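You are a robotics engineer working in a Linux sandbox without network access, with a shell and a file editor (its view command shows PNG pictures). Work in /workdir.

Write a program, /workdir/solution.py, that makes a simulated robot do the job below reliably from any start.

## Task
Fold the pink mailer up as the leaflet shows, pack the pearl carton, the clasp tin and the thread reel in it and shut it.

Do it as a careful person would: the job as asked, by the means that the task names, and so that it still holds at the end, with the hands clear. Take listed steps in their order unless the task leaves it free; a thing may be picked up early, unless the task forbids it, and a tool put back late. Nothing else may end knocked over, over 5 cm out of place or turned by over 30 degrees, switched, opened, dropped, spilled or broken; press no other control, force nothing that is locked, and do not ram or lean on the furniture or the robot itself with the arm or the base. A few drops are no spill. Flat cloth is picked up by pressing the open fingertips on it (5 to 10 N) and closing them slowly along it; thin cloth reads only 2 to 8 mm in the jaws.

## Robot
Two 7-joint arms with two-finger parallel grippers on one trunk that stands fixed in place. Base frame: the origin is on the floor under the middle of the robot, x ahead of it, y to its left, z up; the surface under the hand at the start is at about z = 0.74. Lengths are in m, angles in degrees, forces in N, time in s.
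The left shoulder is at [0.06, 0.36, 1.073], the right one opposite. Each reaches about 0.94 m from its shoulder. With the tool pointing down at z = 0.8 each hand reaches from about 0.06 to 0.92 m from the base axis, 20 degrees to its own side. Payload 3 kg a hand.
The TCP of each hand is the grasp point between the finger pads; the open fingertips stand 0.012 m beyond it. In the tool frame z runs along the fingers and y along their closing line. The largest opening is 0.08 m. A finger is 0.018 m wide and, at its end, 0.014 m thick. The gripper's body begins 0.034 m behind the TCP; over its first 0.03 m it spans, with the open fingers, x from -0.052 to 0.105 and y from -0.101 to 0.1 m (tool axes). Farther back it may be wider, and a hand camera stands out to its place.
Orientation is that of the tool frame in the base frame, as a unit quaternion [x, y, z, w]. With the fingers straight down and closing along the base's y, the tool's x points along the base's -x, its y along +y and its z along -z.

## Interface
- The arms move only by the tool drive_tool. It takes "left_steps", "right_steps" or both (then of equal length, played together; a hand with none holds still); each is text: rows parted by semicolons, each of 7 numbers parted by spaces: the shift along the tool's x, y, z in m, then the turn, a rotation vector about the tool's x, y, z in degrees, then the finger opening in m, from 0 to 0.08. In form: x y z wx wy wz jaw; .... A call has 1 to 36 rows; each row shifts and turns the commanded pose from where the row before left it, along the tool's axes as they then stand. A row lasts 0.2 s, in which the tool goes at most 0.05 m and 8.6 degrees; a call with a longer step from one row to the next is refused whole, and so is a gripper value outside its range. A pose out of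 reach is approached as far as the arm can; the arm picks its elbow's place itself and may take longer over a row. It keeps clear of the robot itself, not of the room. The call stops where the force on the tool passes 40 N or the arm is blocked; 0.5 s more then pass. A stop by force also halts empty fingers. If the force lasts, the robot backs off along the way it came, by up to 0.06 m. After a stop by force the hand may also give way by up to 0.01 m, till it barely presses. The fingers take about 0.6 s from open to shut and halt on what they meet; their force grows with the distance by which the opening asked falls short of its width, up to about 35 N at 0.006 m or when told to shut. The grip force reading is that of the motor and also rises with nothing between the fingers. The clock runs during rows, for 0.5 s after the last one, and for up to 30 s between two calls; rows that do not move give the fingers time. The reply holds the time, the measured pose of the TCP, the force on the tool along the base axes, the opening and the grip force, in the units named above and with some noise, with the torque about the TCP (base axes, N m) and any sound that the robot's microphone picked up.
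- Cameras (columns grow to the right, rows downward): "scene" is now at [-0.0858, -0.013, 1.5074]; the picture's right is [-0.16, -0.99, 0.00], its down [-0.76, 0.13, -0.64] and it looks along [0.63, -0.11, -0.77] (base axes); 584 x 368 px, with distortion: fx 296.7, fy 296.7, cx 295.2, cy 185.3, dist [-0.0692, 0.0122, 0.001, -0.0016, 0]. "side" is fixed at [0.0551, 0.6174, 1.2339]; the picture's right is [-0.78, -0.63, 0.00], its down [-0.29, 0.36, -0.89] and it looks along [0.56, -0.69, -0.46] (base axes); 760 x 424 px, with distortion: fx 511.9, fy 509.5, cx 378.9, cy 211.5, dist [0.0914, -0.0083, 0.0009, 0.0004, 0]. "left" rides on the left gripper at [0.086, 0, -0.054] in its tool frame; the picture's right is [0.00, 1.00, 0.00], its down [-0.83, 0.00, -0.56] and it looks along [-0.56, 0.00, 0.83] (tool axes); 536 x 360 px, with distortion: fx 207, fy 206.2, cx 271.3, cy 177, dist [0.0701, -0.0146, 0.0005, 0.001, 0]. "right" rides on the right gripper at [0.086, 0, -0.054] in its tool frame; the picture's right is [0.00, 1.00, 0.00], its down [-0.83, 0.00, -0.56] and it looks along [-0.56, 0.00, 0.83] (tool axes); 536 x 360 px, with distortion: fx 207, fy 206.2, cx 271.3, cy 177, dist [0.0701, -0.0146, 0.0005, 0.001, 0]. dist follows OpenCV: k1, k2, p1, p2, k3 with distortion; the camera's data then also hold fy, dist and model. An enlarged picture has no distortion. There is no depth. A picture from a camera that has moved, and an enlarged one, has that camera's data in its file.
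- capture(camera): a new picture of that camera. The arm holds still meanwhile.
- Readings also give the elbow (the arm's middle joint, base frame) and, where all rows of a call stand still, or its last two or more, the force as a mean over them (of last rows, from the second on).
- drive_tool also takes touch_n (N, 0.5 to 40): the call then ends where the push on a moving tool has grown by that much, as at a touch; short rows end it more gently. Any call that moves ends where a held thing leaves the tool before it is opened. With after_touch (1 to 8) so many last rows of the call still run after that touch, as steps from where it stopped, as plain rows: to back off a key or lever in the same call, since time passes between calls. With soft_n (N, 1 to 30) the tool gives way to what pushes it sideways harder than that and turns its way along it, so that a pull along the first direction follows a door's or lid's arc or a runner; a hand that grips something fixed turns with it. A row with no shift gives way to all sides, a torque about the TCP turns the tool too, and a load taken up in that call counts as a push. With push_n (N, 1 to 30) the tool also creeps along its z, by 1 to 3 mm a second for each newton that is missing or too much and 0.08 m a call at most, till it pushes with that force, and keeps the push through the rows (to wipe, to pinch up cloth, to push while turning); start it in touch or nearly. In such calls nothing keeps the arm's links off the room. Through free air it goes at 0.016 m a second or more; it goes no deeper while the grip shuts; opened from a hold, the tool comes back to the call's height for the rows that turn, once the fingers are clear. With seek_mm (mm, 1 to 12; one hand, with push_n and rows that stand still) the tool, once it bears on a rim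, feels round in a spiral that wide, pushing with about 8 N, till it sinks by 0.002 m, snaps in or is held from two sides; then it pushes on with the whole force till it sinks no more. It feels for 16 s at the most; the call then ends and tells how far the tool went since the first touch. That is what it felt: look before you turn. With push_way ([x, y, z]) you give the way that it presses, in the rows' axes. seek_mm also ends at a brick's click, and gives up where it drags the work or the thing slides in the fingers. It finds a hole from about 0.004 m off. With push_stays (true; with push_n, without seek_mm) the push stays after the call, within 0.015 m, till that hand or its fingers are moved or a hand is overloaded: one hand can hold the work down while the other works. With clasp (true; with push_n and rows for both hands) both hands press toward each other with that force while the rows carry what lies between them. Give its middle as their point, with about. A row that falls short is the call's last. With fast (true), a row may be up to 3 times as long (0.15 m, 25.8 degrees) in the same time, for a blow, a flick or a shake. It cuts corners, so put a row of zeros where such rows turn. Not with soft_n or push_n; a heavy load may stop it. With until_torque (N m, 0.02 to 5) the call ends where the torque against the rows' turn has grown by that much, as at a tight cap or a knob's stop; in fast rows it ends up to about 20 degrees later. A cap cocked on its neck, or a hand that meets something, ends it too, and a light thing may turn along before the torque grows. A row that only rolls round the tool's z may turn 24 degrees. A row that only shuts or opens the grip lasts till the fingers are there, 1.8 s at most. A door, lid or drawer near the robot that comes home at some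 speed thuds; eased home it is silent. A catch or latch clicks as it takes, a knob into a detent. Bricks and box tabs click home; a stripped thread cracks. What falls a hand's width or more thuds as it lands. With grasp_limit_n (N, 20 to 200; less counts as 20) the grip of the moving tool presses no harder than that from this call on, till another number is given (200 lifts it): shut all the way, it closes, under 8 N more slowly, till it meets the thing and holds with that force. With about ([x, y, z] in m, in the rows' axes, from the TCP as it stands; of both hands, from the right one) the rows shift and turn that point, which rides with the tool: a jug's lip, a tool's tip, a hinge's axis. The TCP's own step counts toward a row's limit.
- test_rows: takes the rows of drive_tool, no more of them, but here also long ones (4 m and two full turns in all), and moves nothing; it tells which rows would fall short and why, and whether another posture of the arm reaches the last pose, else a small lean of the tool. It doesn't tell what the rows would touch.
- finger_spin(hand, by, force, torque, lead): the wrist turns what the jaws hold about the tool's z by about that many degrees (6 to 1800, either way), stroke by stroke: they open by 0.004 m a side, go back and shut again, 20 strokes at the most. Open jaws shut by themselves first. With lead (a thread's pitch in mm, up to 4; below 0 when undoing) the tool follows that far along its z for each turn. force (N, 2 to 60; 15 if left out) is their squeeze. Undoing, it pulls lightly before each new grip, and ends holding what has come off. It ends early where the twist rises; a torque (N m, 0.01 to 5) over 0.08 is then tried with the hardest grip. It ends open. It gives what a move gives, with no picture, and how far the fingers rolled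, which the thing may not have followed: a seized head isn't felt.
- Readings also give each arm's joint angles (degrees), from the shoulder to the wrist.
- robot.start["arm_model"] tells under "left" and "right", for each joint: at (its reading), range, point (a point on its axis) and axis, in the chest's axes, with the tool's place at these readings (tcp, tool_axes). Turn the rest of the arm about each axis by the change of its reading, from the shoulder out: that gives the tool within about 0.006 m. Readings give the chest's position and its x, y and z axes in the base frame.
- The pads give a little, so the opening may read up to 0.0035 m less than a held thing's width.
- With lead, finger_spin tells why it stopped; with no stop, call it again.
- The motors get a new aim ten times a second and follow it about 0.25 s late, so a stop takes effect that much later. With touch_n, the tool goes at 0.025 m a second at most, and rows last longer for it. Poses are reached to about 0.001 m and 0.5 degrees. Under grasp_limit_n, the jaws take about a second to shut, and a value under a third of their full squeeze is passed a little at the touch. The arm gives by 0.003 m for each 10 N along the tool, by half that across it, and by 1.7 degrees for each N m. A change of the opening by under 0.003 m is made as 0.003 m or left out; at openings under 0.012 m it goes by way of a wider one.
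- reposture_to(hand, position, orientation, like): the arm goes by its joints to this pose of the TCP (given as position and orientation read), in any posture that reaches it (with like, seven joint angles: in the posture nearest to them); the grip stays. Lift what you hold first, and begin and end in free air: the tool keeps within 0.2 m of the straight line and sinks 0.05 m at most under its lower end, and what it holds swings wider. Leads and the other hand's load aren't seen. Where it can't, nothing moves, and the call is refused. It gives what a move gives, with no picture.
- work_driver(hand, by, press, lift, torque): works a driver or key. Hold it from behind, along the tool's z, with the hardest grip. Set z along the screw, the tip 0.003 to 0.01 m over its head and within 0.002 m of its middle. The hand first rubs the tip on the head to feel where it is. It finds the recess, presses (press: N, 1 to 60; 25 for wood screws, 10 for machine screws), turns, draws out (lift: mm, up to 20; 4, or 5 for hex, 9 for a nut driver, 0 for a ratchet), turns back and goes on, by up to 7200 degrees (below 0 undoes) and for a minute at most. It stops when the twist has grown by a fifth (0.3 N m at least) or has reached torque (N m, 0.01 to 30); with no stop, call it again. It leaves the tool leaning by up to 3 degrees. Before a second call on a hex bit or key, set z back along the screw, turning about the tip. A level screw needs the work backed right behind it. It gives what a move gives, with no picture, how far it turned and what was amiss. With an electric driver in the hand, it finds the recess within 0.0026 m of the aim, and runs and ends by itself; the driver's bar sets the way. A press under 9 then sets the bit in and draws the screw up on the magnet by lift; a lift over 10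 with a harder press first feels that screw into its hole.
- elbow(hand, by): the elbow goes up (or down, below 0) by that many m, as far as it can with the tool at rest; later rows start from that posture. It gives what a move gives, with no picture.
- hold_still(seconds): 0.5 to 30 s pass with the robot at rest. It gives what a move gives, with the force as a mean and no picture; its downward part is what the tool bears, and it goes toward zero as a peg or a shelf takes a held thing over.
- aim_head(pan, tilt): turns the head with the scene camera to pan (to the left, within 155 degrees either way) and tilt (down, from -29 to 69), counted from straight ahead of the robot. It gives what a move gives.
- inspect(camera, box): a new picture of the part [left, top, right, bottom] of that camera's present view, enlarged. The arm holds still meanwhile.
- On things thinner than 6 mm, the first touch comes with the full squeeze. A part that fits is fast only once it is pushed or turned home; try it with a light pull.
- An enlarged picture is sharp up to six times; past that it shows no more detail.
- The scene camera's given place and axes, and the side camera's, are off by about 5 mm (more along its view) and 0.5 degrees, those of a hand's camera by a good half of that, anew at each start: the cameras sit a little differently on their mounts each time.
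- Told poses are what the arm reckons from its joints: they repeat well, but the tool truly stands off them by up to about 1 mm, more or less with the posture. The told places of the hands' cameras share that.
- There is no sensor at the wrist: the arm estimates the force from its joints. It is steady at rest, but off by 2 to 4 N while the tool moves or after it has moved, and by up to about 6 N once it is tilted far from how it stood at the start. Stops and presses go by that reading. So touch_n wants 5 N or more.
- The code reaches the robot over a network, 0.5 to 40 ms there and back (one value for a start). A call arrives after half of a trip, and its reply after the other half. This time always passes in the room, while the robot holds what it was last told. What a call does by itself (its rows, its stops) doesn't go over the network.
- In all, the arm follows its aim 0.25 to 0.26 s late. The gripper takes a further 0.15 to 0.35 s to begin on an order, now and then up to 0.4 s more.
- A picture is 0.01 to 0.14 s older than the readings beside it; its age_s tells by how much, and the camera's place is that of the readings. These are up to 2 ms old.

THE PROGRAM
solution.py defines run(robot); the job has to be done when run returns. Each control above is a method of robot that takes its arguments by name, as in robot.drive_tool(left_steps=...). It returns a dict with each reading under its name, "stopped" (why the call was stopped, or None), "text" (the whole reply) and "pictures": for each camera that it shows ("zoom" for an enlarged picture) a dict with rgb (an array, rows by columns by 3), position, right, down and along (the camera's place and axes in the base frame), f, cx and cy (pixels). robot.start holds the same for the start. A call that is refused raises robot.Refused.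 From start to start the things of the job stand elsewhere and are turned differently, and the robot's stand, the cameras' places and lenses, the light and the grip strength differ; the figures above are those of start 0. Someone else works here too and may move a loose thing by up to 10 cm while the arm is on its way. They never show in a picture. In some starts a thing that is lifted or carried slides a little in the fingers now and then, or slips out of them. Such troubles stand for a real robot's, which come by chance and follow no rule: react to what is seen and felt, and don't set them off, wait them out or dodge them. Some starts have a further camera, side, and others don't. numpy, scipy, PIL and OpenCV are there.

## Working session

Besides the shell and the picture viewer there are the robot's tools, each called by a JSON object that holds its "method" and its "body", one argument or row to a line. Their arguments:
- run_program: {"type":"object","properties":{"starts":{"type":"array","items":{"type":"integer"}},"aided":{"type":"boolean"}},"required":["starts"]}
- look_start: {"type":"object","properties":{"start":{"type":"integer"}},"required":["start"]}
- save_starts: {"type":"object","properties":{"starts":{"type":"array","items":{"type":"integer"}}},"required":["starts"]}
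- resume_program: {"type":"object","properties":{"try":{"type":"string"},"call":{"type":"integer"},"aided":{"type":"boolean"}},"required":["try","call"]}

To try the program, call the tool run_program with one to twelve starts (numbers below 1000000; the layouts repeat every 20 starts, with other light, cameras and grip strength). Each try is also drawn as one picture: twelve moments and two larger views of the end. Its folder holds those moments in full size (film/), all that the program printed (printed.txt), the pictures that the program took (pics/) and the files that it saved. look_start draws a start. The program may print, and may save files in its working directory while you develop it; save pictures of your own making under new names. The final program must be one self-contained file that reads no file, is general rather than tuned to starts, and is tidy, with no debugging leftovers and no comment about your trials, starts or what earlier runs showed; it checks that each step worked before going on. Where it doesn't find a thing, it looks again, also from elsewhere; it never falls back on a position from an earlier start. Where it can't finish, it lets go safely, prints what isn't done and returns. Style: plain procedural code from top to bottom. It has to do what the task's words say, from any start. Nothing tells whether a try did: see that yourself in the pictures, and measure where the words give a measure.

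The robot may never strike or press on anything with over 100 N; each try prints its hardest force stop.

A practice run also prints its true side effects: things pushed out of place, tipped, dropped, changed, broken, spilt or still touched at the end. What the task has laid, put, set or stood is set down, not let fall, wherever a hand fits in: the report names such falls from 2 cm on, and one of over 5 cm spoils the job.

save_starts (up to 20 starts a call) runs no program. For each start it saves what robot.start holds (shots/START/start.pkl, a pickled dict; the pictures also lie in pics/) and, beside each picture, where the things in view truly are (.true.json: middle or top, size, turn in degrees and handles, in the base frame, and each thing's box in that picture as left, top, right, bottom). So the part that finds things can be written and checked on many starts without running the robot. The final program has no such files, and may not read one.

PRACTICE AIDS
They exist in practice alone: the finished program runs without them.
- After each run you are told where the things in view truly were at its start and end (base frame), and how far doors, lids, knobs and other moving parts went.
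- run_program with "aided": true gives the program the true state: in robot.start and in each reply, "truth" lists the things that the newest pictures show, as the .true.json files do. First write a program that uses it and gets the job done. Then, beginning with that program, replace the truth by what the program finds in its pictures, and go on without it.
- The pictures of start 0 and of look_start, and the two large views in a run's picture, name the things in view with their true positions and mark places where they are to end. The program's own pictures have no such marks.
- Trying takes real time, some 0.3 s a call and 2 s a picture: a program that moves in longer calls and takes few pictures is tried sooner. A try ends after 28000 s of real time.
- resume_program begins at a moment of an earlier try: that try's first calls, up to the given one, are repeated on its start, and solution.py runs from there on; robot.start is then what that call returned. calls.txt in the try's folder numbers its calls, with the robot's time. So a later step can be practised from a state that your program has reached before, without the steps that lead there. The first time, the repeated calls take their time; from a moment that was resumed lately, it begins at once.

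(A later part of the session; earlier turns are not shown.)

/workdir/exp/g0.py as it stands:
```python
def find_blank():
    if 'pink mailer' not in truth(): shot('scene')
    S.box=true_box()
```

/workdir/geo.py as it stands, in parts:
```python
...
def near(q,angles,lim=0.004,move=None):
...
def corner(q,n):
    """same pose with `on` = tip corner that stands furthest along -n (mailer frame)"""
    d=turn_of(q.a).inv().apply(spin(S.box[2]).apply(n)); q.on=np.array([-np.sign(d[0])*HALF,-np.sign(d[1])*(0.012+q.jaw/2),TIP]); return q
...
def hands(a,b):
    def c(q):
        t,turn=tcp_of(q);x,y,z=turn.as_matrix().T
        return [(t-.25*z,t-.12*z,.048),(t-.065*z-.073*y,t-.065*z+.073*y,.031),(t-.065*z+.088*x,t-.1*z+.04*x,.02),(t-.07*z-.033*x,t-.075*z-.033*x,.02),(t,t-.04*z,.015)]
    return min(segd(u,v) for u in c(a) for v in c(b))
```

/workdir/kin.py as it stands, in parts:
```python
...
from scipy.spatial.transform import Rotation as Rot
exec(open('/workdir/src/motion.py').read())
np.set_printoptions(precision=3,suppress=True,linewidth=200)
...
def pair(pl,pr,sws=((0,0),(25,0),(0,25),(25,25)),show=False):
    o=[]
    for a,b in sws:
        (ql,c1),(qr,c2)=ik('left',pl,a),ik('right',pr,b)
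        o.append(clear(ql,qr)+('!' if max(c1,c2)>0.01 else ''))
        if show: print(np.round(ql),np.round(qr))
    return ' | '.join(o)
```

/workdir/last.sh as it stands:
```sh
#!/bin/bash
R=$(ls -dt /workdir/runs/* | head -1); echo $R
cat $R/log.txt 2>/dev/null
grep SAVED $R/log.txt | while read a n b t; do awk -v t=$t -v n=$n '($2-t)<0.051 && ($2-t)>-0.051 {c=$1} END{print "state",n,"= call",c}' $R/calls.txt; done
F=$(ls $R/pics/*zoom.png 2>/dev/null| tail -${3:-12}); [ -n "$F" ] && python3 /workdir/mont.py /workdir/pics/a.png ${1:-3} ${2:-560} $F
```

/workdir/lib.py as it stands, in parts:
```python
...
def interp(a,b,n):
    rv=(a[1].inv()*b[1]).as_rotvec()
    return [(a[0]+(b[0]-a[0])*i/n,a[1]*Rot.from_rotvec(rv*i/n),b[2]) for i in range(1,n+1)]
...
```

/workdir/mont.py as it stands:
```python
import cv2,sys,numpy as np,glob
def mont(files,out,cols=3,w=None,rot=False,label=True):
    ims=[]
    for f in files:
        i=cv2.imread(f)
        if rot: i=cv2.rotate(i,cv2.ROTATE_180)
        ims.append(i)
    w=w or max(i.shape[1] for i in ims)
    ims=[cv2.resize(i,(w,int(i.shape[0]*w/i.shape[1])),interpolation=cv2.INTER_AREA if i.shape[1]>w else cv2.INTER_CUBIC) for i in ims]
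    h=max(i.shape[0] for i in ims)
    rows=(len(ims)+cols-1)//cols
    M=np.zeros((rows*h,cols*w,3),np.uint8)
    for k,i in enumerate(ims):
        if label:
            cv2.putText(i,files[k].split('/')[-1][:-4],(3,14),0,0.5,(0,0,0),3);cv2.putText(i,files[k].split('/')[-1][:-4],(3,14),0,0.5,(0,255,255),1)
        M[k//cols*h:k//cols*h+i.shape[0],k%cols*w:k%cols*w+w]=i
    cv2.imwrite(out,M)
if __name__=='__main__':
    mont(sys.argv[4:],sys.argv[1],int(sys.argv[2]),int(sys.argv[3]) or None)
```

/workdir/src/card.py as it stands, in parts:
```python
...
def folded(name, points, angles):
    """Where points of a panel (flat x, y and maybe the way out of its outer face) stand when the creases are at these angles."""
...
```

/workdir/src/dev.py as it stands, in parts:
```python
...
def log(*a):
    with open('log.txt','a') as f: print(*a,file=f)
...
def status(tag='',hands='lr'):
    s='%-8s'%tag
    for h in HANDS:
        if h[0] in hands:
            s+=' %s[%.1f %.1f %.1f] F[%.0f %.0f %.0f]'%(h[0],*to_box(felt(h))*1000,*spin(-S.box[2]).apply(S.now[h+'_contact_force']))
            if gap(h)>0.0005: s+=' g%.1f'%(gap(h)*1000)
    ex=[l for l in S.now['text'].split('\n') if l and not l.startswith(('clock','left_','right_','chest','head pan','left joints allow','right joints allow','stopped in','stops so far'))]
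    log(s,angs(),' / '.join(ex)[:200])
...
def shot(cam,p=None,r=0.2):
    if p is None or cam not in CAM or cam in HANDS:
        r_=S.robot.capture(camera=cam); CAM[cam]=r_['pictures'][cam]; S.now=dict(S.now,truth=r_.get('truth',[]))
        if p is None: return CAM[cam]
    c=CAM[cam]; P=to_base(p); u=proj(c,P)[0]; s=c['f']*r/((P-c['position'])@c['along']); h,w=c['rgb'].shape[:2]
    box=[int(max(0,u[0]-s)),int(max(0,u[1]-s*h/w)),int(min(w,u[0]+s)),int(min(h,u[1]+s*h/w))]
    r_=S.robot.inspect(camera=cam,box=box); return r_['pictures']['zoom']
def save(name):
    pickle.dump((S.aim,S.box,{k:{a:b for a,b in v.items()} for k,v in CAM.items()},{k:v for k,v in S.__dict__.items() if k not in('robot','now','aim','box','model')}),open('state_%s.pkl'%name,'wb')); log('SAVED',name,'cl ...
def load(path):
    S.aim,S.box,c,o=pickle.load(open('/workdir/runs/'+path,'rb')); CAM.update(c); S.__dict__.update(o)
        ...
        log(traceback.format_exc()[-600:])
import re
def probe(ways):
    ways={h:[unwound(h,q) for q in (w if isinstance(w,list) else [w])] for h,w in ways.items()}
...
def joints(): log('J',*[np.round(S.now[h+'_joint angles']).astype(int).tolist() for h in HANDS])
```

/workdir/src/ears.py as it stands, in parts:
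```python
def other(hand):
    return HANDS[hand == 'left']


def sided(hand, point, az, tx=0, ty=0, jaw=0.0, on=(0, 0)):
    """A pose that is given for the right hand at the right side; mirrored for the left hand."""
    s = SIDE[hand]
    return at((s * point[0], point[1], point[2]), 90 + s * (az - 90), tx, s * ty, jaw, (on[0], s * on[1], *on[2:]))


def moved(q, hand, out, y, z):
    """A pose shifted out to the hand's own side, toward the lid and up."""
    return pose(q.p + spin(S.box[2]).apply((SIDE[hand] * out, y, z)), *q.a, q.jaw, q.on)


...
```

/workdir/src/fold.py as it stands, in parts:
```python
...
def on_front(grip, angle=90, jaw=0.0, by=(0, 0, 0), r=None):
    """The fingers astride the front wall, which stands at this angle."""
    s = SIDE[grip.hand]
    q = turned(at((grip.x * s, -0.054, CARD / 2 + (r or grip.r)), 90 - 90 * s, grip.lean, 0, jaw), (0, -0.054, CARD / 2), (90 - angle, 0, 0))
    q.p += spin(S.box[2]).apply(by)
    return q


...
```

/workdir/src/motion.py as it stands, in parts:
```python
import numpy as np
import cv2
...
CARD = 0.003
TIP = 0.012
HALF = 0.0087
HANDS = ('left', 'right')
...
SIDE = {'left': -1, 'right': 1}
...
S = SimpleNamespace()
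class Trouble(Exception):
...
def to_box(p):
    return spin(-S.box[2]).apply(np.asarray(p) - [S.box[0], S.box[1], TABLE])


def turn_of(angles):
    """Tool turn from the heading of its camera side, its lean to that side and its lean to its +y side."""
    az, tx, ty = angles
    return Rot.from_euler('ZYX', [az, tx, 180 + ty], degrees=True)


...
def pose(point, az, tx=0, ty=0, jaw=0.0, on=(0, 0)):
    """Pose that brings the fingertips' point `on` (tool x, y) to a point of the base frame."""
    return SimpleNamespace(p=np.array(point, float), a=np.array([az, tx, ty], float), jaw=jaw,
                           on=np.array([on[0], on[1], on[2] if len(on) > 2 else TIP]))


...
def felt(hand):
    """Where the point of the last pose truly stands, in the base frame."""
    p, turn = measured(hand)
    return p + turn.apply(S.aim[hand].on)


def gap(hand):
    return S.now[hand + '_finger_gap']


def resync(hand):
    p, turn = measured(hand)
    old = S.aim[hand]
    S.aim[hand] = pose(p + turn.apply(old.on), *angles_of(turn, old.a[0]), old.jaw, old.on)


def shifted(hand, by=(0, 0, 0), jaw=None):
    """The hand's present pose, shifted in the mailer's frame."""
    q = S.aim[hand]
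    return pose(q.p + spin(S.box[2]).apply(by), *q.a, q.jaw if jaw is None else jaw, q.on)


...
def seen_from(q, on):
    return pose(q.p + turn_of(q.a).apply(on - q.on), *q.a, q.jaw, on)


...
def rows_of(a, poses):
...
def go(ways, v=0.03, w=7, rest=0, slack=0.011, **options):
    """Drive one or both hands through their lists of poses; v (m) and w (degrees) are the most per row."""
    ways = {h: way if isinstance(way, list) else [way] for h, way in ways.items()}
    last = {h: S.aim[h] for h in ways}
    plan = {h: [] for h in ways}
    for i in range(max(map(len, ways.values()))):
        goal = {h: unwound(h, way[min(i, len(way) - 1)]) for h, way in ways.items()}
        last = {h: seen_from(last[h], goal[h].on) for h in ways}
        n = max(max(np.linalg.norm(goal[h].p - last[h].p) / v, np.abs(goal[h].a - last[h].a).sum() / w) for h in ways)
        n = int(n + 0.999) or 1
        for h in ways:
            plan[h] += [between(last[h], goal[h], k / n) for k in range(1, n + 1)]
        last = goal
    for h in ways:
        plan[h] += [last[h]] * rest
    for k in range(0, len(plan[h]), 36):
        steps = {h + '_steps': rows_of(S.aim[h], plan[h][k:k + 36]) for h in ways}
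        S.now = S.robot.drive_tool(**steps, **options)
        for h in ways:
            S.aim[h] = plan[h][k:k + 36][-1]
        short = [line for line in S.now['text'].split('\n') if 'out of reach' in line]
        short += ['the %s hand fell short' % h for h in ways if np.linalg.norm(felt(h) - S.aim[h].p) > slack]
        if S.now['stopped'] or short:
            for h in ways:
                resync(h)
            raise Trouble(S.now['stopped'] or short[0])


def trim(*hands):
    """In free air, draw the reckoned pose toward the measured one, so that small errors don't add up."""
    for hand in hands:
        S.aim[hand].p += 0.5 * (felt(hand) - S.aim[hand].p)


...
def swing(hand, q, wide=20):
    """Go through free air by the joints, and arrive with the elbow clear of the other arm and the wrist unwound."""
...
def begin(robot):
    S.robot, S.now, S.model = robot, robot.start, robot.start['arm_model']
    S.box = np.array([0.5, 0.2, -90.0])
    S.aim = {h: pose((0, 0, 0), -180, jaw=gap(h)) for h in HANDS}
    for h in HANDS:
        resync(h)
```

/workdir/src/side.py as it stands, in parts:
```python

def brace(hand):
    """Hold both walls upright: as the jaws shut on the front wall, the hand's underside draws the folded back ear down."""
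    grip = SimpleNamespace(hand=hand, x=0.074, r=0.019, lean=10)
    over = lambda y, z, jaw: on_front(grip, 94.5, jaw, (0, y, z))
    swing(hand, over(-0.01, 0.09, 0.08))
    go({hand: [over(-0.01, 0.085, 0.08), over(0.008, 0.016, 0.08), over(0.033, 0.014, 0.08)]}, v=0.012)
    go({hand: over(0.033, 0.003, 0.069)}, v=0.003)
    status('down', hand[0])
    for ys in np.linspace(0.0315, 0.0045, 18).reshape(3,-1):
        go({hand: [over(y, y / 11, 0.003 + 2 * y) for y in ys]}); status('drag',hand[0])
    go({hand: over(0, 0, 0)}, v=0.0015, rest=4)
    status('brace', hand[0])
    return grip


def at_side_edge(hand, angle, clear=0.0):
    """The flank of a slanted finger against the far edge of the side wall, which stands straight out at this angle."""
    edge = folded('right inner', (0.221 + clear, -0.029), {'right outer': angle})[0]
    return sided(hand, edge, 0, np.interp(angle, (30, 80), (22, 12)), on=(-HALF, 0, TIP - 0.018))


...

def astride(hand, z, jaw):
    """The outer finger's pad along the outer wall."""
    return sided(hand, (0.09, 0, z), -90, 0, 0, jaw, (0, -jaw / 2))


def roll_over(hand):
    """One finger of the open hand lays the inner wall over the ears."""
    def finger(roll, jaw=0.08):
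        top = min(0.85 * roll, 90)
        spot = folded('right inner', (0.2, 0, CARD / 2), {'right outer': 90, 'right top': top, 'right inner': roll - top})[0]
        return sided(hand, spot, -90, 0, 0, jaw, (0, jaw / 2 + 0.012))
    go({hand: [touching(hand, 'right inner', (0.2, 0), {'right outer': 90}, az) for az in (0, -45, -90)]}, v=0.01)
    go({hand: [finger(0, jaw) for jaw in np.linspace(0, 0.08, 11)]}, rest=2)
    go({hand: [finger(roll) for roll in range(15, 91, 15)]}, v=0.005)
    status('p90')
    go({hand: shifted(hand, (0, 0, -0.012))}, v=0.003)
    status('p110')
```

```bash
cd /workdir && cat > exp/g6.py <<'E'
def job():
    load('070_start0/state_z28.pkl'); h='left'; g=S.grip
    go({'right':on_front(g,87,0.04,(0,0.0003,0))},rest=3); go({'right':[on_front(g,87,0.04,r=0.09),moved(on_front(g,87,0.04,r=0.1),'right',0.12,-0.02,0)]},v=0.015); status('left','l')
    mid=lambda z,j,ty=0: sided(h,(0.07,0.003,z),-90,0,ty,j)
    go({h:mid(0.024,0.04)},v=0.003); status('z24','l'); save('z24')
    for j in (0.03,0.024,0.018,0.014,0.0095,0.022,0.0095,0.022,0.0095,0.022,0.0095):
        go({h:mid(0.024,j)},rest=3); status('j%d'%(j*1000),'l')
    shot('side',(-0.05,0,0.05),0.15)
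E
./mk.sh src/place.py src/fold.py src/ears.py src/side.py exp/g0.py exp/g6.py
```

```text
(no output)
```

{"method": "resume_program", "body": {
  "try": "070_start0",
  "call": 183,
  "aided": true
}}

```text
start 0: the program ran to its end; ended at 476 s after 10 calls; force stops 0; side effects: mailer left side is still touched; mailer left inner is still touched; picture: runs/071_start0/film.png
truly, at the start (base frame, m): pink mailer middle [0.509, 0.07, 0.741], turned -86.0 degrees; pearl carton middle [0.628, -0.228, 0.759], turned -80.0 degrees; pink mailer inside top [0.513, 0.07, 0.743], turned -86.0 degrees; clasp tin middle [0.549, -0.242, 0.758], turned -84.0 degrees; thread reel middle [0.469, -0.242, 0.758], turned -84.0 degrees; beige project board middle [0.549, -0.237, 0.745], turned -84.0 degrees; pink mailer right inner wall middle [0.522, -0.119, 0.741], turned to 0.0 degrees (shut 90.0, open 0.0); pink mailer back wall middle [0.595, 0.075, 0.741], turned to -0.0 degrees (shut 90.0, open 0.0); pink mailer left back ear middle [0.586, 0.184, 0.741], turned to 0.0 degrees (shut 90.0, open 0.0); pink mailer right wall top middle [0.52, -0.085, 0.741], turned to 0.0 degrees (shut 90.0, open 0.0); pink mailer left lid wing middle [0.672, 0.181, 0.741], turned to 0.0 degrees (shut 90.0, open 0.0); pink mailer left outer wall middle [0.501, 0.189, 0.741], turned to -0.0 degrees (shut 90.0, open 0.0); pink mailer lid middle [0.678, 0.081, 0.741], turned to -0.0 degrees (shut 90.0, open 0.0); teal t-shirt middle [0.706, -0.462, 0.776], its own corners (two of the hem, then the upper outer ends) [[0.71, -0.541, 0.745], [0.702, -0.469, 0.745], [0.804, -0.412, 0.745], [0.629, -0.516, 0.745]], the middle of its top edge [0.729, -0.378, 0.749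], 20% lying open; pink mailer left wall top middle [0.499, 0.224, 0.741], turned to 0.0 degrees (shut 90.0, open 0.0); pink mailer right front ear middle [0.433, -0.045, 0.741], turned to -0.0 degrees (shut 90.0, open 0.0)
truly, at the end (base frame, m): pink mailer middle [0.491, 0.185, 0.742], turned -90.0 degrees; pink mailer inside top [0.495, 0.185, 0.743], turned -90.0 degrees; clasp tin middle [0.549, -0.242, 0.758], turned -84.0 degrees; thread reel middle [0.469, -0.242, 0.758], turned -84.0 degrees; pink mailer left inner wall middle [0.491, 0.267, 0.776], turned to 109.3 degrees (shut 90.0, open 0.0); pink mailer left outer wall middle [0.491, 0.273, 0.773], turned to 89.9 degrees (shut 90.0, open 0.0); pink mailer left wall top middle [0.491, 0.27, 0.806], turned to 70.8 degrees (shut 90.0, open 0.0); pink mailer left back ear middle [0.523, 0.27, 0.773], turned to 89.5 degrees (shut 90.0, open 0.0); pink mailer left front ear middle [0.459, 0.27, 0.773], turned to 89.5 degrees (shut 90.0, open 0.0); pink mailer left lid wing middle [0.552, 0.285, 0.857], turned to -0.8 degrees (shut 90.0, open 0.0); pink mailer back wall middle [0.547, 0.185, 0.773], turned to 87.0 degrees (shut 90.0, open 0.0); pink mailer front wall middle [0.436, 0.184, 0.773], turned to 86.9 degrees (shut 90.0, open 0.0); pink mailer right wall top middle [0.492, 0.1, 0.805], turned to 88.4 degrees (shut 90.0, open 0.0); pink mailer right front ear middle [0.46, 0.099, 0.773], turned to 89.4 degrees (shut 90.0, open 0.0); pink mailer lid middle [0.552, 0.185, 0.857], turned to -0.9 degrees (shut 90.0, open 0.0); pink mailer right outer wall middle [0.492, 0.096, 0.773], turned to 89.5 degrees (shut 90.0, open 0.0)
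truly, parts that move: pink mailer right inner wall turns from 90 (shut) to 0 (open) degrees: 0 at the start, 0 to 99.1 on the way, 90.9 at the end; pink mailer back wall turns from 90 (shut) to 0 (open) degrees: -0 at the start, -0 to 87.9 on the way, 87 at the end; pink mailer left back ear turns from 90 (shut) to 0 (open) degrees: 0 at the start, 0 to 134 on the way, 89.5 at the end; pink mailer right wall top turns from 90 (shut) to 0 (open) degrees: 0 at the start, 0 to 89.5 on the way, 88.4 at the end; pink mailer left lid wing turns from 90 (shut) to 0 (open) degrees: 0 at the start, -0.8 to 0 on the way, -0.8 at the end; pink mailer left outer wall turns from 90 (shut) to 0 (open) degrees: -0 at the start, -0 to 90.4 on the way, 89.9 at the end; pink mailer lid turns from 90 (shut) to 0 (open) degrees: -0 at the start, -1.3 to -0 on the way, -0.9 at the end; pink mailer left wall top turns from 90 (shut) to 0 (open) degrees: 0 at the start, 0 to 98.5 on the way, 70.8 at the end
```

```bash
cd /workdir; ./last.sh 2 760
```

```text
/workdir/runs/071_start0
left     l[-89.3 2.4 28.2] F[-3 -1 -1] g38.8 BW=88 FW=87 LIW=43 LWT=98 M(1 -1 2 y0 t0) RWT=88 
z24      l[-69.5 2.7 24.8] F[-4 -1 3] g38.6 BW=88 FW=87 LIW=45 LWT=98 M(1 -0 1 y0 t0) RWT=88 
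SAVED z24 clock 467.8
j30      l[-69.7 2.6 24.1] F[-4 -1 -0] g29.1 BW=88 FW=88 LIW=56 LWT=98 M(6 -1 2 y0 t0) RWT=88 
j24      l[-69.7 2.7 24.2] F[-4 -0 1] g23.2 BW=88 FW=88 LIW=63 LWT=98 M(9 -1 2 y0 t0) RWT=88 
j18      l[-69.3 2.9 24.9] F[-4 -2 1] g21.1 BW=88 FW=88 LIW=73 LWT=90 M(10 -0 2 y0 t0) RWT=88 
j14      l[-69.5 2.6 25.1] F[-4 0 5] g18.1 BW=88 FW=88 LIW=88 LWT=79 M(11 -1 1 y0 t0) RWT=88 
TROUBLE stopped in row 4 (left hand): the held thing left the tool; the commanded pose is now the measured one ['job:629', 'go:324']
abort    l[-69.8 2.4 25.3] F[-1 -1 3] g9.1 r[174.3 -79.3 102.1] F[-1 -1 -0] g39.9 BW=87 FW=87 LIW=109 LWT=71 M(15 -1 2 y0 t0) RWT=88 
J [-21, 24, 26, 144, -37, 17, 39] [-3, 23, 44, 144, -14, 5, -40]
state z24 = call 186
```

```bash
cd /workdir && python3 - <<'E'
s=open('src/motion.py').read()
a=s.index("    for k in range(0, len(plan[h]), 36):"); b=s.index("def trim(")
s=s[:a]+'''    while plan[h]:
        play(plan, slack, options)


def play(plan, slack, options):
    """Send the first rows of a plan and strike them from it. Card that yields in the jaws stops a call, but does no harm."""
    S.now = S.robot.drive_tool(**{h + '_steps': rows_of(S.aim[h], way[:36]) for h, way in plan.items()}, **options)
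    S.clicks += S.now['text'].count('click')
    stopped, rows = S.now['stopped'], max(map(len, plan.values()))
    if stopped and 'left the tool' in stopped and not S.carrying:
        done = min(int(re.search(r'row (\\d+)', stopped + ' row 1')[1]), rows - 1)
        for h in HANDS:
            plan[h] = plan.get(h, [S.aim[h]] * rows)[done:]
            resync(h)
        return
    short = [line for line in S.now['text'].split('\\n') if 'out of reach' in line]
    for h, way in plan.items():
        S.aim[h], plan[h] = way[:36][-1], way[36:]
        if np.linalg.norm(felt(h) - S.aim[h].p) > slack:
            short.append('the %s hand fell short' % h)
    if stopped or short:
        for h in HANDS if stopped else plan:
            resync(h)
        raise Trouble(stopped or short[0])


'''+s[b:]
s=s.replace("import numpy as np","import re\nimport numpy as np",1).replace("    S.box = np.array([0.5, 0.2, -90.0])\n","    S.box, S.clicks, S.carrying = np.array([0.5, 0.2, -90.0]), 0, False\n")
open('src/motion.py','w').write(s)

s=open('src/side.py').read()
a=s.index("def brace"); b=s.index("def at_side_edge")
s=s[:a]+'''def braced(grip, y, z, jaw):
    return on_front(grip, 94.5, jaw, (0, y, z))


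def brace(hand):
    """Hold both walls upright: as the jaws shut on the front wall, the hand's underside draws the folded back ear down."""
    grip = SimpleNamespace(hand=hand, x=0.074, r=0.018, lean=10)
    swing(hand, braced(grip, -0.01, 0.09, 0.08))
    go({hand: braced(grip, -0.01, 0.085, 0.08)}, rest=2)
    for again in (True, False):
        go({hand: [braced(grip, 0.002, 0.016, 0.08), braced(grip, 0.03, 0.014, 0.08)]}, v=0.01)
        go({hand: braced(grip, 0.03, 0.002, 0.08)}, v=0.003)
        go({hand: [braced(grip, y, y / 15, 0.006 + 2.45 * y) for y in np.linspace(0.0285, 0, 20)] + [braced(grip, 0, 0, 0)]}, rest=6)
        status('brace', hand[0])
        if again:
            go({hand: braced(grip, 0, 0.001, 0.02)}, rest=3)
            go({hand: braced(grip, 0.002, 0.014, 0.03)}, v=0.005)
    return grip


def hold_front(hand):
    """Pinch the front wall of the box near this hand's corner."""
    grip = SimpleNamespace(hand=hand, x=0.055, r=0.04, lean=20)
    swing(hand, on_front(grip, 87, 0.05, r=0.12))
    go({hand: on_front(grip, 87, 0.04, r=0.09)}, v=0.01)
    go({hand: on_front(grip, 87, 0.04)}, v=0.012)
    go({hand: on_front(grip, 87)}, rest=5)
    status('hold', hand[0])
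    return grip


def let_go(hand):
    """Open the jaws on the front wall, and draw the hand up and aside."""
    go({hand: shifted(hand, (0, 0.0003, 0), 0.04)}, rest=3, slack=0.02)
    q = S.aim[hand]
    clear = pose(q.p + turn_of(q.a).apply((0, 0, -0.06)), *q.a, q.jaw, q.on)
    go({hand: [clear, moved(clear, hand, 0.13, -0.03, 0.02)]}, v=0.015)


'''+s[b:]
a=s.index("def astride"); b=s.index("def roll_over")
s=s[:a]+s[b:]
s+='''    q = seen_from(S.aim[hand], np.array([0, 0.04 * SIDE[hand], TIP]))
    go({hand: [pose(q.p, *q.a, jaw, (0, jaw / 2 * SIDE[hand])) for jaw in np.linspace(0.076, 0.04, 10)]}, rest=3)


def latch_side_wall(hand, is_braced):
    """The jaws squeeze the inner wall upright, and the hand's underside presses its tabs into their slots."""
    astride = lambda x, z, jaw: sided(hand, (x, 0.002, z), -90, jaw=jaw)
    holder, clicks = other(hand), S.clicks
    go({hand: [astride(0.07, 0.05, 0.04), astride(0.07, 0.024, 0.04)]}, v=0.004)
    status('z24')
    go({hand: [astride(0.09 - jaw / 2, 0.024, jaw) for jaw in (0.036, 0.032, 0.028, 0.024)]}, rest=2)
    if not is_braced:
        let_go(holder)
    for attempt in range(5):
        go({hand: astride(0.082, 0.024, 0.019)}, v=0.002, rest=2)
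        go({hand: astride(0.083, 0.024, 0.014)}, rest=3)
        go({hand: astride(0.0845, 0.025, 0.0095)}, rest=5)
        status('squeeze')
        if gap(hand) < 0.0115:
            break
    if is_braced:
        go({holder: shifted(holder, (0, 0.0003, 0), 0.008)}, rest=4)
    go({hand: astride(0.0845, 0.012, 0.0095)}, v=0.002, rest=3, slack=0.02)
    status('press')
    if is_braced:
        let_go(holder)
    go({hand: astride(0.0845, 0.009, 0.0095)}, v=0.002, rest=3, slack=0.02)
    status('home', hand[0])
    go({hand: astride(0.0845, 0.0095, 0.03)}, rest=4, slack=0.02)
    go({hand: astride(0.0845, 0.1, 0.03)}, v=0.008)
    return S.clicks > clicks
'''
open('src/side.py','w').write(s)
E
cat > src/lid.py <<'E'

UPRIGHT = 87.5


def lid_angles(lid, tuck=0, wing=0):
    return {'back': UPRIGHT, 'lid': lid, 'tuck': tuck, 'right wing': wing}


def front_finger_on(hand, panel, spot, angles, az, tx, ty=0, jaw=0.08, clear=0.0):
    """The tip of the open hand's nearer finger against a spot of a panel's outer face (given for the right side)."""
    point, beyond = folded(panel, [(*spot, CARD / 2 + clear), (*spot, 1)], angles)
    out = (beyond - point) / np.linalg.norm(beyond - point)
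    bulge = np.abs(turn_of((az, tx, ty)).inv().apply(out)) @ (HALF, 0.006, 0)
    return sided(hand, point + out * bulge, az, tx, ty, jaw, (0, jaw / 2 + 0.006))


def crease_tuck(hand, most):
    """The jaws bend the flap forward; then one finger folds it down on the lid, well past its place."""
    def pinch(lid, tuck, jaw=0.0, up=0.0):
        point = folded('tuck', (0.025, 0.24 + up), lid_angles(lid, tuck))[0]
        return sided(hand, point, 0, 0, UPRIGHT - 90 + lid + tuck, jaw)

    def finger(tuck, clear=0.0):
        lid = np.interp(tuck, (60, 130), (0, -8))
        return front_finger_on(hand, 'tuck', (0.025, np.interp(tuck, (110, 150), (0.263, 0.256))), lid_angles(lid, tuck), 0, 0, 8, clear=clear)
    swing(hand, pinch(0, 0, 0.07, 0.07))
    go({hand: [pinch(0, 0, 0.07, 0.06), pinch(0, 0, 0.07)]}, v=0.01)
    go({hand: pinch(0, 0)}, rest=5)
    status('pinch', hand[0])
    go({hand: [pinch(-0.14 * tuck, tuck) for tuck in range(10, 81, 10)]}, w=5, rest=15)
    status('t80'); joints(); shot('side', (0, 0.03, 0.12), 0.2)
    go({hand: [pinch(-5, 65), pinch(0, 48)]}, w=5)
    go({hand: pinch(0, 47, 0.04)}, rest=3)
    go({hand: pinch(0, 47, 0.04, 0.055)}, v=0.012)
    status('free', '')
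    over = moved(finger(40), hand, 0, 0, 0.05)
    go({hand: [moved(pinch(0, 47, 0.04, 0.055), hand, 0, 0, 0.04), over, finger(40, 0.01)]}, v=0.012)
    for tucks in ((50, 60, 70, 80, 90), (100, 110, 120), (130, 140), (150,), (160,), (170,)):
        go({hand: [finger(tuck) for tuck in tucks]}, v=0.005, rest=2)
        status('t%d' % tucks[-1], hand[0])
        if tucks[-1] >= most or np.linalg.norm(felt(hand) - S.aim[hand].p) > 0.005:
            break
    shot('side', (0, 0.03, 0.12), 0.2)
    go({hand: finger(tucks[-1])}, rest=50)
    go({hand: [finger(tuck) for tuck in range(tucks[-1] - 10, 79, -10)] + [moved(finger(80), hand, 0, 0, 0.05)]}, v=0.008)
    status('rest', '')
E
cat > exp/g7.py <<'E'
def job():
    load('070_start0/state_over.pkl'); h='left'
    q=seen_from(S.aim[h],np.array([0,0.04*SIDE[h],TIP]))
    go({h:[pose(q.p,*q.a,j,(0,j/2*SIDE[h])) for j in np.linspace(0.076,0.04,10)]},rest=3)
    log('clicked',latch_side_wall(h,False)); status('up')
    go({h:moved(S.aim[h],h,0.15,0,0.05)}); shot('scene'); find_blank(); save('box')
    hold_front('right'); save('held')
    crease_tuck('left',170); save('tuck'); shot('side', (0, 0.03, 0.12), 0.2)
E
cat > chk.py <<'E'
exec(open('/workdir/geo.py').read())
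for f in ('fold','ears','side','lid'): exec(open('/workdir/src/%s.py'%f).read())
S.box=np.array([0.49,0.2,-90.])
BOX={'front':87.5,'back':87.5}
for s in HANDS: BOX.update({s+' outer':90,s+' top':90,s+' inner':90,s+' front ear':90,s+' back ear':90})
E
python3 - <<'E'
exec(open('/workdir/chk.py').read())
H=on_front(SimpleNamespace(hand='right',x=0.055,r=0.04,lean=20),87)
hand='left'
def pinch(lid, tuck, jaw=0.0, up=0.0):
    point = folded('tuck', (0.025, 0.24 + up), lid_angles(lid, tuck))[0]
    return sided(hand, point, 0, 0, UPRIGHT - 90 + lid + tuck, jaw)
for lid,t in ((0,0),(-5,40),(-11,80)):
    q=pinch(lid,t); print(t,to_box(q.p),to_box(q.p-0.1*turn_of(q.a).apply((0,0,1))),near(q,{**BOX,'lid':lid,'tuck':t}),'%.0f'%(hands(q,H)*1000),pair(q,H,((20,20),),show=True))
for t in (40,90,130,170):
    lid=np.interp(t,(60,130),(0,-8)); q=front_finger_on(hand,'tuck',(0.025,np.interp(t,(110,150),(0.263,0.256))),lid_angles(lid,t),0,0,8)
    print(t,to_box(q.p),near(q,{**BOX,'lid':lid,'tuck':t}),'%.0f'%(hands(q,H)*1000),pair(q,H,((20,20),)))
E
```

```text
[-55.  17.  71. 132. -22.  47. -59.] [ 29.  38.  22. 121. -10.   7. -36.]
0 [-0.025  0.062  0.187] [-0.025  0.066  0.287] Tu:tip-2,mid-2,kn-2 z229 84 84 hand-w7
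[-72.  15.  81. 144. -91.  17.   0.] [ 29.  38.  22. 121. -10.   7. -36.]
40 [-0.025  0.061  0.184] [-0.025  0.007  0.268] Tu:tip-2,mid-2,kn-2 z168 55 55 hand-w7
[ -65.   19.   81.  152. -152.   50.   59.] [ 29.  38.  22. 121. -10.   7. -36.]
80 [-0.025  0.064  0.173] [-0.025 -0.027  0.213] Tu:tip-2,mid-2,kn-2 z99 30 30 hand-block
40 [-0.025  0.041  0.206] Tu:tip0 z244 92 92 hand-w7
90 [-0.025  0.027  0.176] Tu:tip0 z214 76 76 hand-w7
130 [-0.025  0.041  0.152] Tu:tip0 z190 74 74 hand-w7
170 [-0.025  0.057  0.137] Tu:tip0 z175 77 72 w6-w7
```

```bash
cd /workdir && cat > mk.sh <<'E'
#!/bin/bash
cd /workdir; cat src/motion.py src/card.py src/dev.py src/place.py src/fold.py src/ears.py src/side.py src/lid.py exp/g0.py "$@" > solution.py; python3 -m py_compile solution.py; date
E
./mk.sh exp/g7.py
```

```text
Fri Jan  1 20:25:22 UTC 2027
```

{"method": "resume_program", "body": {
  "try": "070_start0",
  "call": 180,
  "aided": true
}}

```text
start 0: the program ran to its end; ended at 479 s after 14 calls; force stops 1, the hardest at 40 N; side effects: mailer left side is still touched; mailer left inner is still touched; picture: runs/072_start0/film.png
truly, at the start (base frame, m): pink mailer middle [0.509, 0.07, 0.741], turned -86.0 degrees; pearl carton middle [0.628, -0.228, 0.759], turned -80.0 degrees; pink mailer inside top [0.513, 0.07, 0.743], turned -86.0 degrees; clasp tin middle [0.549, -0.242, 0.758], turned -84.0 degrees; thread reel middle [0.469, -0.242, 0.758], turned -84.0 degrees; beige project board middle [0.549, -0.237, 0.745], turned -84.0 degrees; pink mailer right inner wall middle [0.522, -0.119, 0.741], turned to 0.0 degrees (shut 90.0, open 0.0); pink mailer back wall middle [0.595, 0.075, 0.741], turned to -0.0 degrees (shut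 90.0, open 0.0); pink mailer left back ear middle [0.586, 0.184, 0.741], turned to 0.0 degrees (shut 90.0, open 0.0); pink mailer right wall top middle [0.52, -0.085, 0.741], turned to 0.0 degrees (shut 90.0, open 0.0); pink mailer left lid wing middle [0.672, 0.181, 0.741], turned to 0.0 degrees (shut 90.0, open 0.0); pink mailer left outer wall middle [0.501, 0.189, 0.741], turned to -0.0 degrees (shut 90.0, open 0.0); pink mailer lid middle [0.678, 0.081, 0.741], turned to -0.0 degrees (shut 90.0, open 0.0); teal t-shirt middle [0.706, -0.462, 0.776], its own corners (two of the hem, then the upper outer ends) [[0.71, -0.541, 0.745], [0.702, -0.469, 0.745], [0.804, -0.412, 0.745], [0.629, -0.516, 0.745]], the middle of its top edge [0.729, -0.378, 0.749], 20% lying open; pink mailer left wall top middle [0.499, 0.224, 0.741], turned to 0.0 degrees (shut 90.0, open 0.0); pink mailer right front ear middle [0.433, -0.045, 0.741], turned to -0.0 degrees (shut 90.0, open 0.0)
truly, at the end (base frame, m): pink mailer middle [0.493, 0.199, 0.741], turned -90.0 degrees; pink mailer inside top [0.497, 0.199, 0.743], turned -90.0 degrees; thread reel middle [0.469, -0.242, 0.758], turned -84.0 degrees; pink mailer left inner wall middle [0.492, 0.281, 0.774], turned to 97.7 degrees (shut 90.0, open 0.0); pink mailer left outer wall middle [0.492, 0.287, 0.773], turned to 89.9 degrees (shut 90.0, open 0.0); pink mailer left back ear middle [0.523, 0.284, 0.772], turned to 89.5 degrees (shut 90.0, open 0.0); pink mailer left wall top middle [0.492, 0.284, 0.805], turned to 82.7 degrees (shut 90.0, open 0.0); pink mailer left front ear middle [0.461, 0.284, 0.772], turned to 89.5 degrees (shut 90.0, open 0.0); pink mailer back wall middle [0.547, 0.199, 0.773], turned to 88.9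 degrees (shut 90.0, open 0.0); pink mailer left lid wing middle [0.549, 0.3, 0.857], turned to -0.8 degrees (shut 90.0, open 0.0); pink mailer front wall middle [0.438, 0.199, 0.773], turned to 89.0 degrees (shut 90.0, open 0.0); pink mailer lid middle [0.55, 0.199, 0.857], turned to -1.0 degrees (shut 90.0, open 0.0); pink mailer right wall top middle [0.493, 0.114, 0.805], turned to 88.4 degrees (shut 90.0, open 0.0); pink mailer right inner wall middle [0.493, 0.118, 0.774], turned to 91.0 degrees (shut 90.0, open 0.0); pink mailer right front ear middle [0.462, 0.114, 0.772], turned to 89.5 degrees (shut 90.0, open 0.0); pink mailer right back ear middle [0.524, 0.114, 0.772], turned to 89.5 degrees (shut 90.0, open 0.0)
truly, parts that move: pink mailer right inner wall turns from 90 (shut) to 0 (open) degrees: 0 at the start, 0 to 99.1 on the way, 91 at the end; pink mailer back wall turns from 90 (shut) to 0 (open) degrees: -0 at the start, -0 to 88.9 on the way, 88.9 at the end; pink mailer left back ear turns from 90 (shut) to 0 (open) degrees: 0 at the start, 0 to 134 on the way, 89.5 at the end; pink mailer right wall top turns from 90 (shut) to 0 (open) degrees: 0 at the start, 0 to 89.5 on the way, 88.4 at the end; pink mailer left lid wing turns from 90 (shut) to 0 (open) degrees: 0 at the start, -0.8 to 0 on the way, -0.8 at the end; pink mailer left outer wall turns from 90 (shut) to 0 (open) degrees: -0 at the start, -0 to 90.4 on the way, 89.9 at the end; pink mailer lid turns from 90 (shut) to 0 (open) degrees: -0 at the start, -1.3 to -0 on the way, -1 at the end; pink mailer left wall top turns from 90 (shut) to 0 (open) degrees: 0 at the start, 0 to 98.4 on the way, 82.7 at the end
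```

```bash
cd /workdir; ./last.sh 3 560
```

```text
/workdir/runs/072_start0
z24      l[-70.3 1.5 25.7] F[-5 0 4] g38.4 r[55.6 -56.6 41.7] F[1 -2 1] g2.9 BW=88 FW=87 LIW=45 LWT=98 M(1 -0 2 y0 t0) RIW=91 RWT=88 
squeeze  l[-84.6 1.8 25.0] F[-4 1 -0] g9.1 r[205.7 -89.0 117.6] F[-1 -1 1] g39.9 BW=87 FW=87 LIW=110 LWT=70 M(1 -0 2 y0 t0) RIW=91 RWT=88 
press    l[-83.9 2.6 23.2] F[-2 -10 34] g9.3 r[205.8 -89.7 117.8] F[-0 -1 1] g39.9 BW=89 FW=89 LIW=98 LWT=82 M(1 -0 2 y0 t0) RIW=91 RWT=88 heard: click, click
TROUBLE stopped in row 3 (left hand): the force on the tool passed its limit at 40 N (the readings are from after the stop); the commanded pose is now the measured one ['job:737', 'latch_side_wall:679', 'go:338', 'go:148']
abort    l[-83.9 3.1 22.2] F[-3 -2 -1] g9.3 r[205.6 -88.9 117.6] F[-0 -1 0] g39.9 BW=89 FW=89 LIW=98 LWT=83 M(1 1 2 y0 t0) RIW=91 RWT=88 
J [-21, 24, 24, 145, -38, 16, 38] [-17, 19, 56, 149, -10, 6, -45]
```

```bash
cd /workdir && python3 - <<'E'
s=open('src/side.py').read()
a=s.index("    for attempt in range(5):")
s=s[:a]+'''    for attempt in range(5):
        go({hand: astride(0.082, 0.024, 0.019)}, v=0.002, rest=2)
        go({hand: astride(0.083, 0.024, 0.014)}, rest=3)
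        go({hand: astride(0.0845, 0.025, 0.0095)}, rest=5)
        status('squeeze')
        if gap(hand) > 0.0115:
            continue
        if is_braced:
            go({holder: shifted(holder, (0, 0.0003, 0), 0.008)}, rest=4)
        go({hand: astride(0.0845, 0.014, 0.0095)}, v=0.002, rest=3, slack=0.02)
        status('press')
        if S.clicks > clicks:
            break
        go({hand: astride(0.0845, 0.0143, 0.019)}, rest=3, slack=0.02)
    if is_braced:
        let_go(holder)
    go({hand: astride(0.0845, 0.0143, 0.022)}, rest=4, slack=0.02)
    go({hand: astride(0.0845, 0.011, 0.022)}, v=0.002, rest=3, slack=0.02)
    status('home', hand[0])
    go({hand: astride(0.0845, 0.1, 0.03)}, v=0.008)
    return S.clicks > clicks
'''
open('src/side.py','w').write(s)
E
./mk.sh exp/g7.py
```

```text
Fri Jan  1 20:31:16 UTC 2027
```

{"method": "resume_program", "body": {
  "try": "070_start0",
  "call": 180,
  "aided": true
}}

```text
start 0: the program ran to its end; ended at 479 s after 14 calls; force stops 1, the hardest at 52 N; side effects: none; picture: runs/073_start0/film.png
truly, at the start (base frame, m): pink mailer middle [0.509, 0.07, 0.741], turned -86.0 degrees; pearl carton middle [0.628, -0.228, 0.759], turned -80.0 degrees; pink mailer inside top [0.513, 0.07, 0.743], turned -86.0 degrees; clasp tin middle [0.549, -0.242, 0.758], turned -84.0 degrees; thread reel middle [0.469, -0.242, 0.758], turned -84.0 degrees; beige project board middle [0.549, -0.237, 0.745], turned -84.0 degrees; pink mailer right inner wall middle [0.522, -0.119, 0.741], turned to 0.0 degrees (shut 90.0, open 0.0); pink mailer back wall middle [0.595, 0.075, 0.741], turned to -0.0 degrees (shut 90.0, open 0.0); pink mailer left back ear middle [0.586, 0.184, 0.741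], turned to 0.0 degrees (shut 90.0, open 0.0); pink mailer right wall top middle [0.52, -0.085, 0.741], turned to 0.0 degrees (shut 90.0, open 0.0); pink mailer left lid wing middle [0.672, 0.181, 0.741], turned to 0.0 degrees (shut 90.0, open 0.0); pink mailer left outer wall middle [0.501, 0.189, 0.741], turned to -0.0 degrees (shut 90.0, open 0.0); pink mailer lid middle [0.678, 0.081, 0.741], turned to -0.0 degrees (shut 90.0, open 0.0); teal t-shirt middle [0.706, -0.462, 0.776], its own corners (two of the hem, then the upper outer ends) [[0.71, -0.541, 0.745], [0.702, -0.469, 0.745], [0.804, -0.412, 0.745], [0.629, -0.516, 0.745]], the middle of its top edge [0.729, -0.378, 0.749], 20% lying open; pink mailer left wall top middle [0.499, 0.224, 0.741], turned to 0.0 degrees (shut 90.0, open 0.0); pink mailer right front ear middle [0.433, -0.045, 0.741], turned to -0.0 degrees (shut 90.0, open 0.0)
truly, at the end (base frame, m): pink mailer middle [0.492, 0.199, 0.741], turned -90.0 degrees; pink mailer inside top [0.496, 0.199, 0.743], turned -90.0 degrees; clasp tin middle [0.549, -0.242, 0.758], turned -84.0 degrees; thread reel middle [0.469, -0.242, 0.758], turned -84.0 degrees; pink mailer left inner wall middle [0.492, 0.281, 0.773], turned to 86.5 degrees (shut 90.0, open 0.0); pink mailer left outer wall middle [0.492, 0.288, 0.773], turned to 89.6 degrees (shut 90.0, open 0.0); pink mailer left front ear middle [0.461, 0.284, 0.772], turned to 89.5 degrees (shut 90.0, open 0.0); pink mailer left wall top middle [0.492, 0.285, 0.804], turned to 92.9 degrees (shut 90.0, open 0.0); pink mailer back wall middle [0.547, 0.2, 0.773], turned to 88.9 degrees (shut 90.0, open 0.0); pink mailer front wall middle [0.438, 0.199, 0.773], turned to 89.0 degrees (shut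 90.0, open 0.0); pink mailer left lid wing middle [0.549, 0.3, 0.857], turned to -0.8 degrees (shut 90.0, open 0.0); pink mailer lid middle [0.55, 0.2, 0.857], turned to -1.0 degrees (shut 90.0, open 0.0); pink mailer right inner wall middle [0.493, 0.118, 0.774], turned to 91.0 degrees (shut 90.0, open 0.0); pink mailer right wall top middle [0.493, 0.114, 0.805], turned to 88.4 degrees (shut 90.0, open 0.0); pink mailer right front ear middle [0.462, 0.114, 0.772], turned to 89.5 degrees (shut 90.0, open 0.0); pink mailer right back ear middle [0.524, 0.114, 0.772], turned to 89.5 degrees (shut 90.0, open 0.0)
truly, parts that move: pink mailer right inner wall turns from 90 (shut) to 0 (open) degrees: 0 at the start, 0 to 91 on the way, 91 at the end; pink mailer back wall turns from 90 (shut) to 0 (open) degrees: -0 at the start, -0 to 88.9 on the way, 88.9 at the end; pink mailer left back ear turns from 90 (shut) to 0 (open) degrees: 0 at the start, 0 to 90 on the way, 89.5 at the end; pink mailer right wall top turns from 90 (shut) to 0 (open) degrees: 0 at the start, 0 to 88.4 on the way, 88.4 at the end; pink mailer left lid wing turns from 90 (shut) to 0 (open) degrees: 0 at the start, -0.8 to 0 on the way, -0.8 at the end; pink mailer left outer wall turns from 90 (shut) to 0 (open) degrees: -0 at the start, -0 to 90.4 on the way, 89.6 at the end; pink mailer lid turns from 90 (shut) to 0 (open) degrees: -0 at the start, -1.3 to -0 on the way, -1 at the end; pink mailer left wall top turns from 90 (shut) to 0 (open) degrees: 0 at the start, 0 to 98.4 on the way, 92.9 at the end
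```

```bash
cd /workdir; ./last.sh 3 560
```

```text
/workdir/runs/073_start0
z24      l[-70.3 1.5 25.7] F[-5 0 4] g38.4 r[55.6 -56.6 41.7] F[1 -2 1] g2.9 BW=88 FW=87 LIW=45 LWT=98 M(1 -0 2 y0 t0) RIW=91 RWT=88 
squeeze  l[-84.6 1.8 25.0] F[-4 1 -0] g9.1 r[205.7 -89.0 117.6] F[-1 -1 1] g39.9 BW=87 FW=87 LIW=110 LWT=70 M(1 -0 2 y0 t0) RIW=91 RWT=88 
press    l[-84.0 2.4 24.2] F[-3 -9 29] g9.3 r[205.8 -89.5 117.8] F[-1 -1 1] g39.9 BW=87 FW=87 LIW=104 LWT=77 M(1 -0 2 y0 t0) RIW=91 RWT=88 
TROUBLE stopped in row 1 (left hand): the force on the tool passed its limit at 52 N (the readings are from after the stop); the commanded pose is now the measured one ['job:740', 'latch_side_wall:679', 'go:338', 'go:148']
abort    l[-83.3 2.4 19.4] F[-5 -3 2] g19.4 r[205.7 -89.0 117.5] F[-0 -0 0] g39.9 BW=89 FW=89 LIW=86 LWT=93 M(1 -0 2 y0 t0) RIW=91 RWT=88 heard: click, click
J [-21, 24, 24, 144, -38, 16, 38] [-17, 19, 56, 149, -10, 6, -45]
```

```bash
cd /workdir && python3 - <<'E'
s=open('src/side.py').read()
a=s.index("        if is_braced:\n            go({holder")
s=s[:a]+'''        go({hand: astride(0.0845, 0.024, 0.014)}, rest=3)
        if is_braced:
            go({holder: shifted(holder, (0, 0.0003, 0), 0.008)}, rest=4)
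        go({hand: astride(0.0845, 0.016, 0.014)}, v=0.002, rest=2)
        status('lean', hand[0])
        go({hand: astride(0.0845, 0.0158, 0.0095)}, rest=6)
        status('press', hand[0])
        if S.clicks > clicks:
            break
    if is_braced:
        let_go(holder)
    go({hand: astride(0.0845, 0.017, 0.02)}, rest=4)
    go({hand: astride(0.0845, 0.012, 0.02)}, v=0.002, rest=3)
    status('home', hand[0])
    go({hand: astride(0.0845, 0.1, 0.03)}, v=0.008)
    return S.clicks > clicks
'''
open('src/side.py','w').write(s)
E
./mk.sh exp/g7.py
```

```text
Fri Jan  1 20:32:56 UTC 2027
```

{"method": "resume_program", "body": {
  "try": "070_start0",
  "call": 180,
  "aided": true
}}

```text
start 0: the program ran to its end; ended at 538 s after 47 calls; force stops 0; side effects: mailer front is still touched; picture: runs/074_start0/film.png
truly, at the start (base frame, m): pink mailer middle [0.509, 0.07, 0.741], turned -86.0 degrees; pearl carton middle [0.628, -0.228, 0.759], turned -80.0 degrees; pink mailer inside top [0.513, 0.07, 0.743], turned -86.0 degrees; clasp tin middle [0.549, -0.242, 0.758], turned -84.0 degrees; thread reel middle [0.469, -0.242, 0.758], turned -84.0 degrees; beige project board middle [0.549, -0.237, 0.745], turned -84.0 degrees; pink mailer right inner wall middle [0.522, -0.119, 0.741], turned to 0.0 degrees (shut 90.0, open 0.0); pink mailer back wall middle [0.595, 0.075, 0.741], turned to -0.0 degrees (shut 90.0, open 0.0); pink mailer left back ear middle [0.586, 0.184, 0.741], turned to 0.0 degrees (shut 90.0, open 0.0); pink mailer right wall top middle [0.52, -0.085, 0.741], turned to 0.0 degrees (shut 90.0, open 0.0); pink mailer left lid wing middle [0.672, 0.181, 0.741], turned to 0.0 degrees (shut 90.0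, open 0.0); pink mailer left outer wall middle [0.501, 0.189, 0.741], turned to -0.0 degrees (shut 90.0, open 0.0); pink mailer lid middle [0.678, 0.081, 0.741], turned to -0.0 degrees (shut 90.0, open 0.0); teal t-shirt middle [0.706, -0.462, 0.776], its own corners (two of the hem, then the upper outer ends) [[0.71, -0.541, 0.745], [0.702, -0.469, 0.745], [0.804, -0.412, 0.745], [0.629, -0.516, 0.745]], the middle of its top edge [0.729, -0.378, 0.749], 20% lying open; pink mailer left wall top middle [0.499, 0.224, 0.741], turned to 0.0 degrees (shut 90.0, open 0.0); pink mailer right front ear middle [0.433, -0.045, 0.741], turned to -0.0 degrees (shut 90.0, open 0.0)
truly, at the end (base frame, m): pink mailer middle [0.493, 0.2, 0.743], turned -90.0 degrees; pearl carton middle [0.628, -0.228, 0.759], turned -80.0 degrees; pink mailer inside top [0.497, 0.2, 0.745], turned -90.0 degrees; clasp tin middle [0.549, -0.242, 0.758], turned -84.0 degrees; thread reel middle [0.469, -0.242, 0.758], turned -84.0 degrees; pink mailer right wall top middle [0.491, 0.115, 0.806], turned to 88.3 degrees (shut 90.0, open 0.0); pink mailer front wall middle [0.437, 0.2, 0.773], turned to 88.7 degrees (shut 90.0, open 0.0); pink mailer right inner wall middle [0.492, 0.119, 0.775], turned to 91.0 degrees (shut 90.0, open 0.0); pink mailer right outer wall middle [0.492, 0.111, 0.775], turned to 89.5 degrees (shut 90.0, open 0.0); pink mailer tuck flap middle [0.529, 0.2, 0.933], turned to 40.9 degrees (shut 90.0, open 0.0); pink mailer right back ear middle [0.523, 0.115, 0.775], turned to 89.5 degrees (shut 90.0, open 0.0); pink mailer back wall middle [0.546, 0.2, 0.776], turned to 89.1 degrees (shut 90.0, open 0.0); pink mailer lid middle [0.546, 0.2, 0.86], turned to -1.0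 degrees (shut 90.0, open 0.0); pink mailer left front ear middle [0.461, 0.285, 0.773], turned to 89.5 degrees (shut 90.0, open 0.0); pink mailer left inner wall middle [0.492, 0.281, 0.775], turned to 90.3 degrees (shut 90.0, open 0.0); pink mailer left wall top middle [0.491, 0.285, 0.806], turned to 89.0 degrees (shut 90.0, open 0.0)
truly, parts that move: pink mailer right inner wall turns from 90 (shut) to 0 (open) degrees: 0 at the start, 0 to 91 on the way, 91 at the end; pink mailer back wall turns from 90 (shut) to 0 (open) degrees: -0 at the start, -0 to 89.4 on the way, 89.1 at the end; pink mailer left back ear turns from 90 (shut) to 0 (open) degrees: 0 at the start, 0 to 90 on the way, 89.5 at the end; pink mailer right wall top turns from 90 (shut) to 0 (open) degrees: 0 at the start, 0 to 88.4 on the way, 88.3 at the end; pink mailer left lid wing turns from 90 (shut) to 0 (open) degrees: 0 at the start, -0.8 to 0 on the way, -0.8 at the end; pink mailer left outer wall turns from 90 (shut) to 0 (open) degrees: -0 at the start, -0 to 90.4 on the way, 89.6 at the end; pink mailer lid turns from 90 (shut) to 0 (open) degrees: -0 at the start, -7.4 to -0 on the way, -1 at the end; pink mailer left wall top turns from 90 (shut) to 0 (open) degrees: 0 at the start, 0 to 98.4 on the way, 89 at the end
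```

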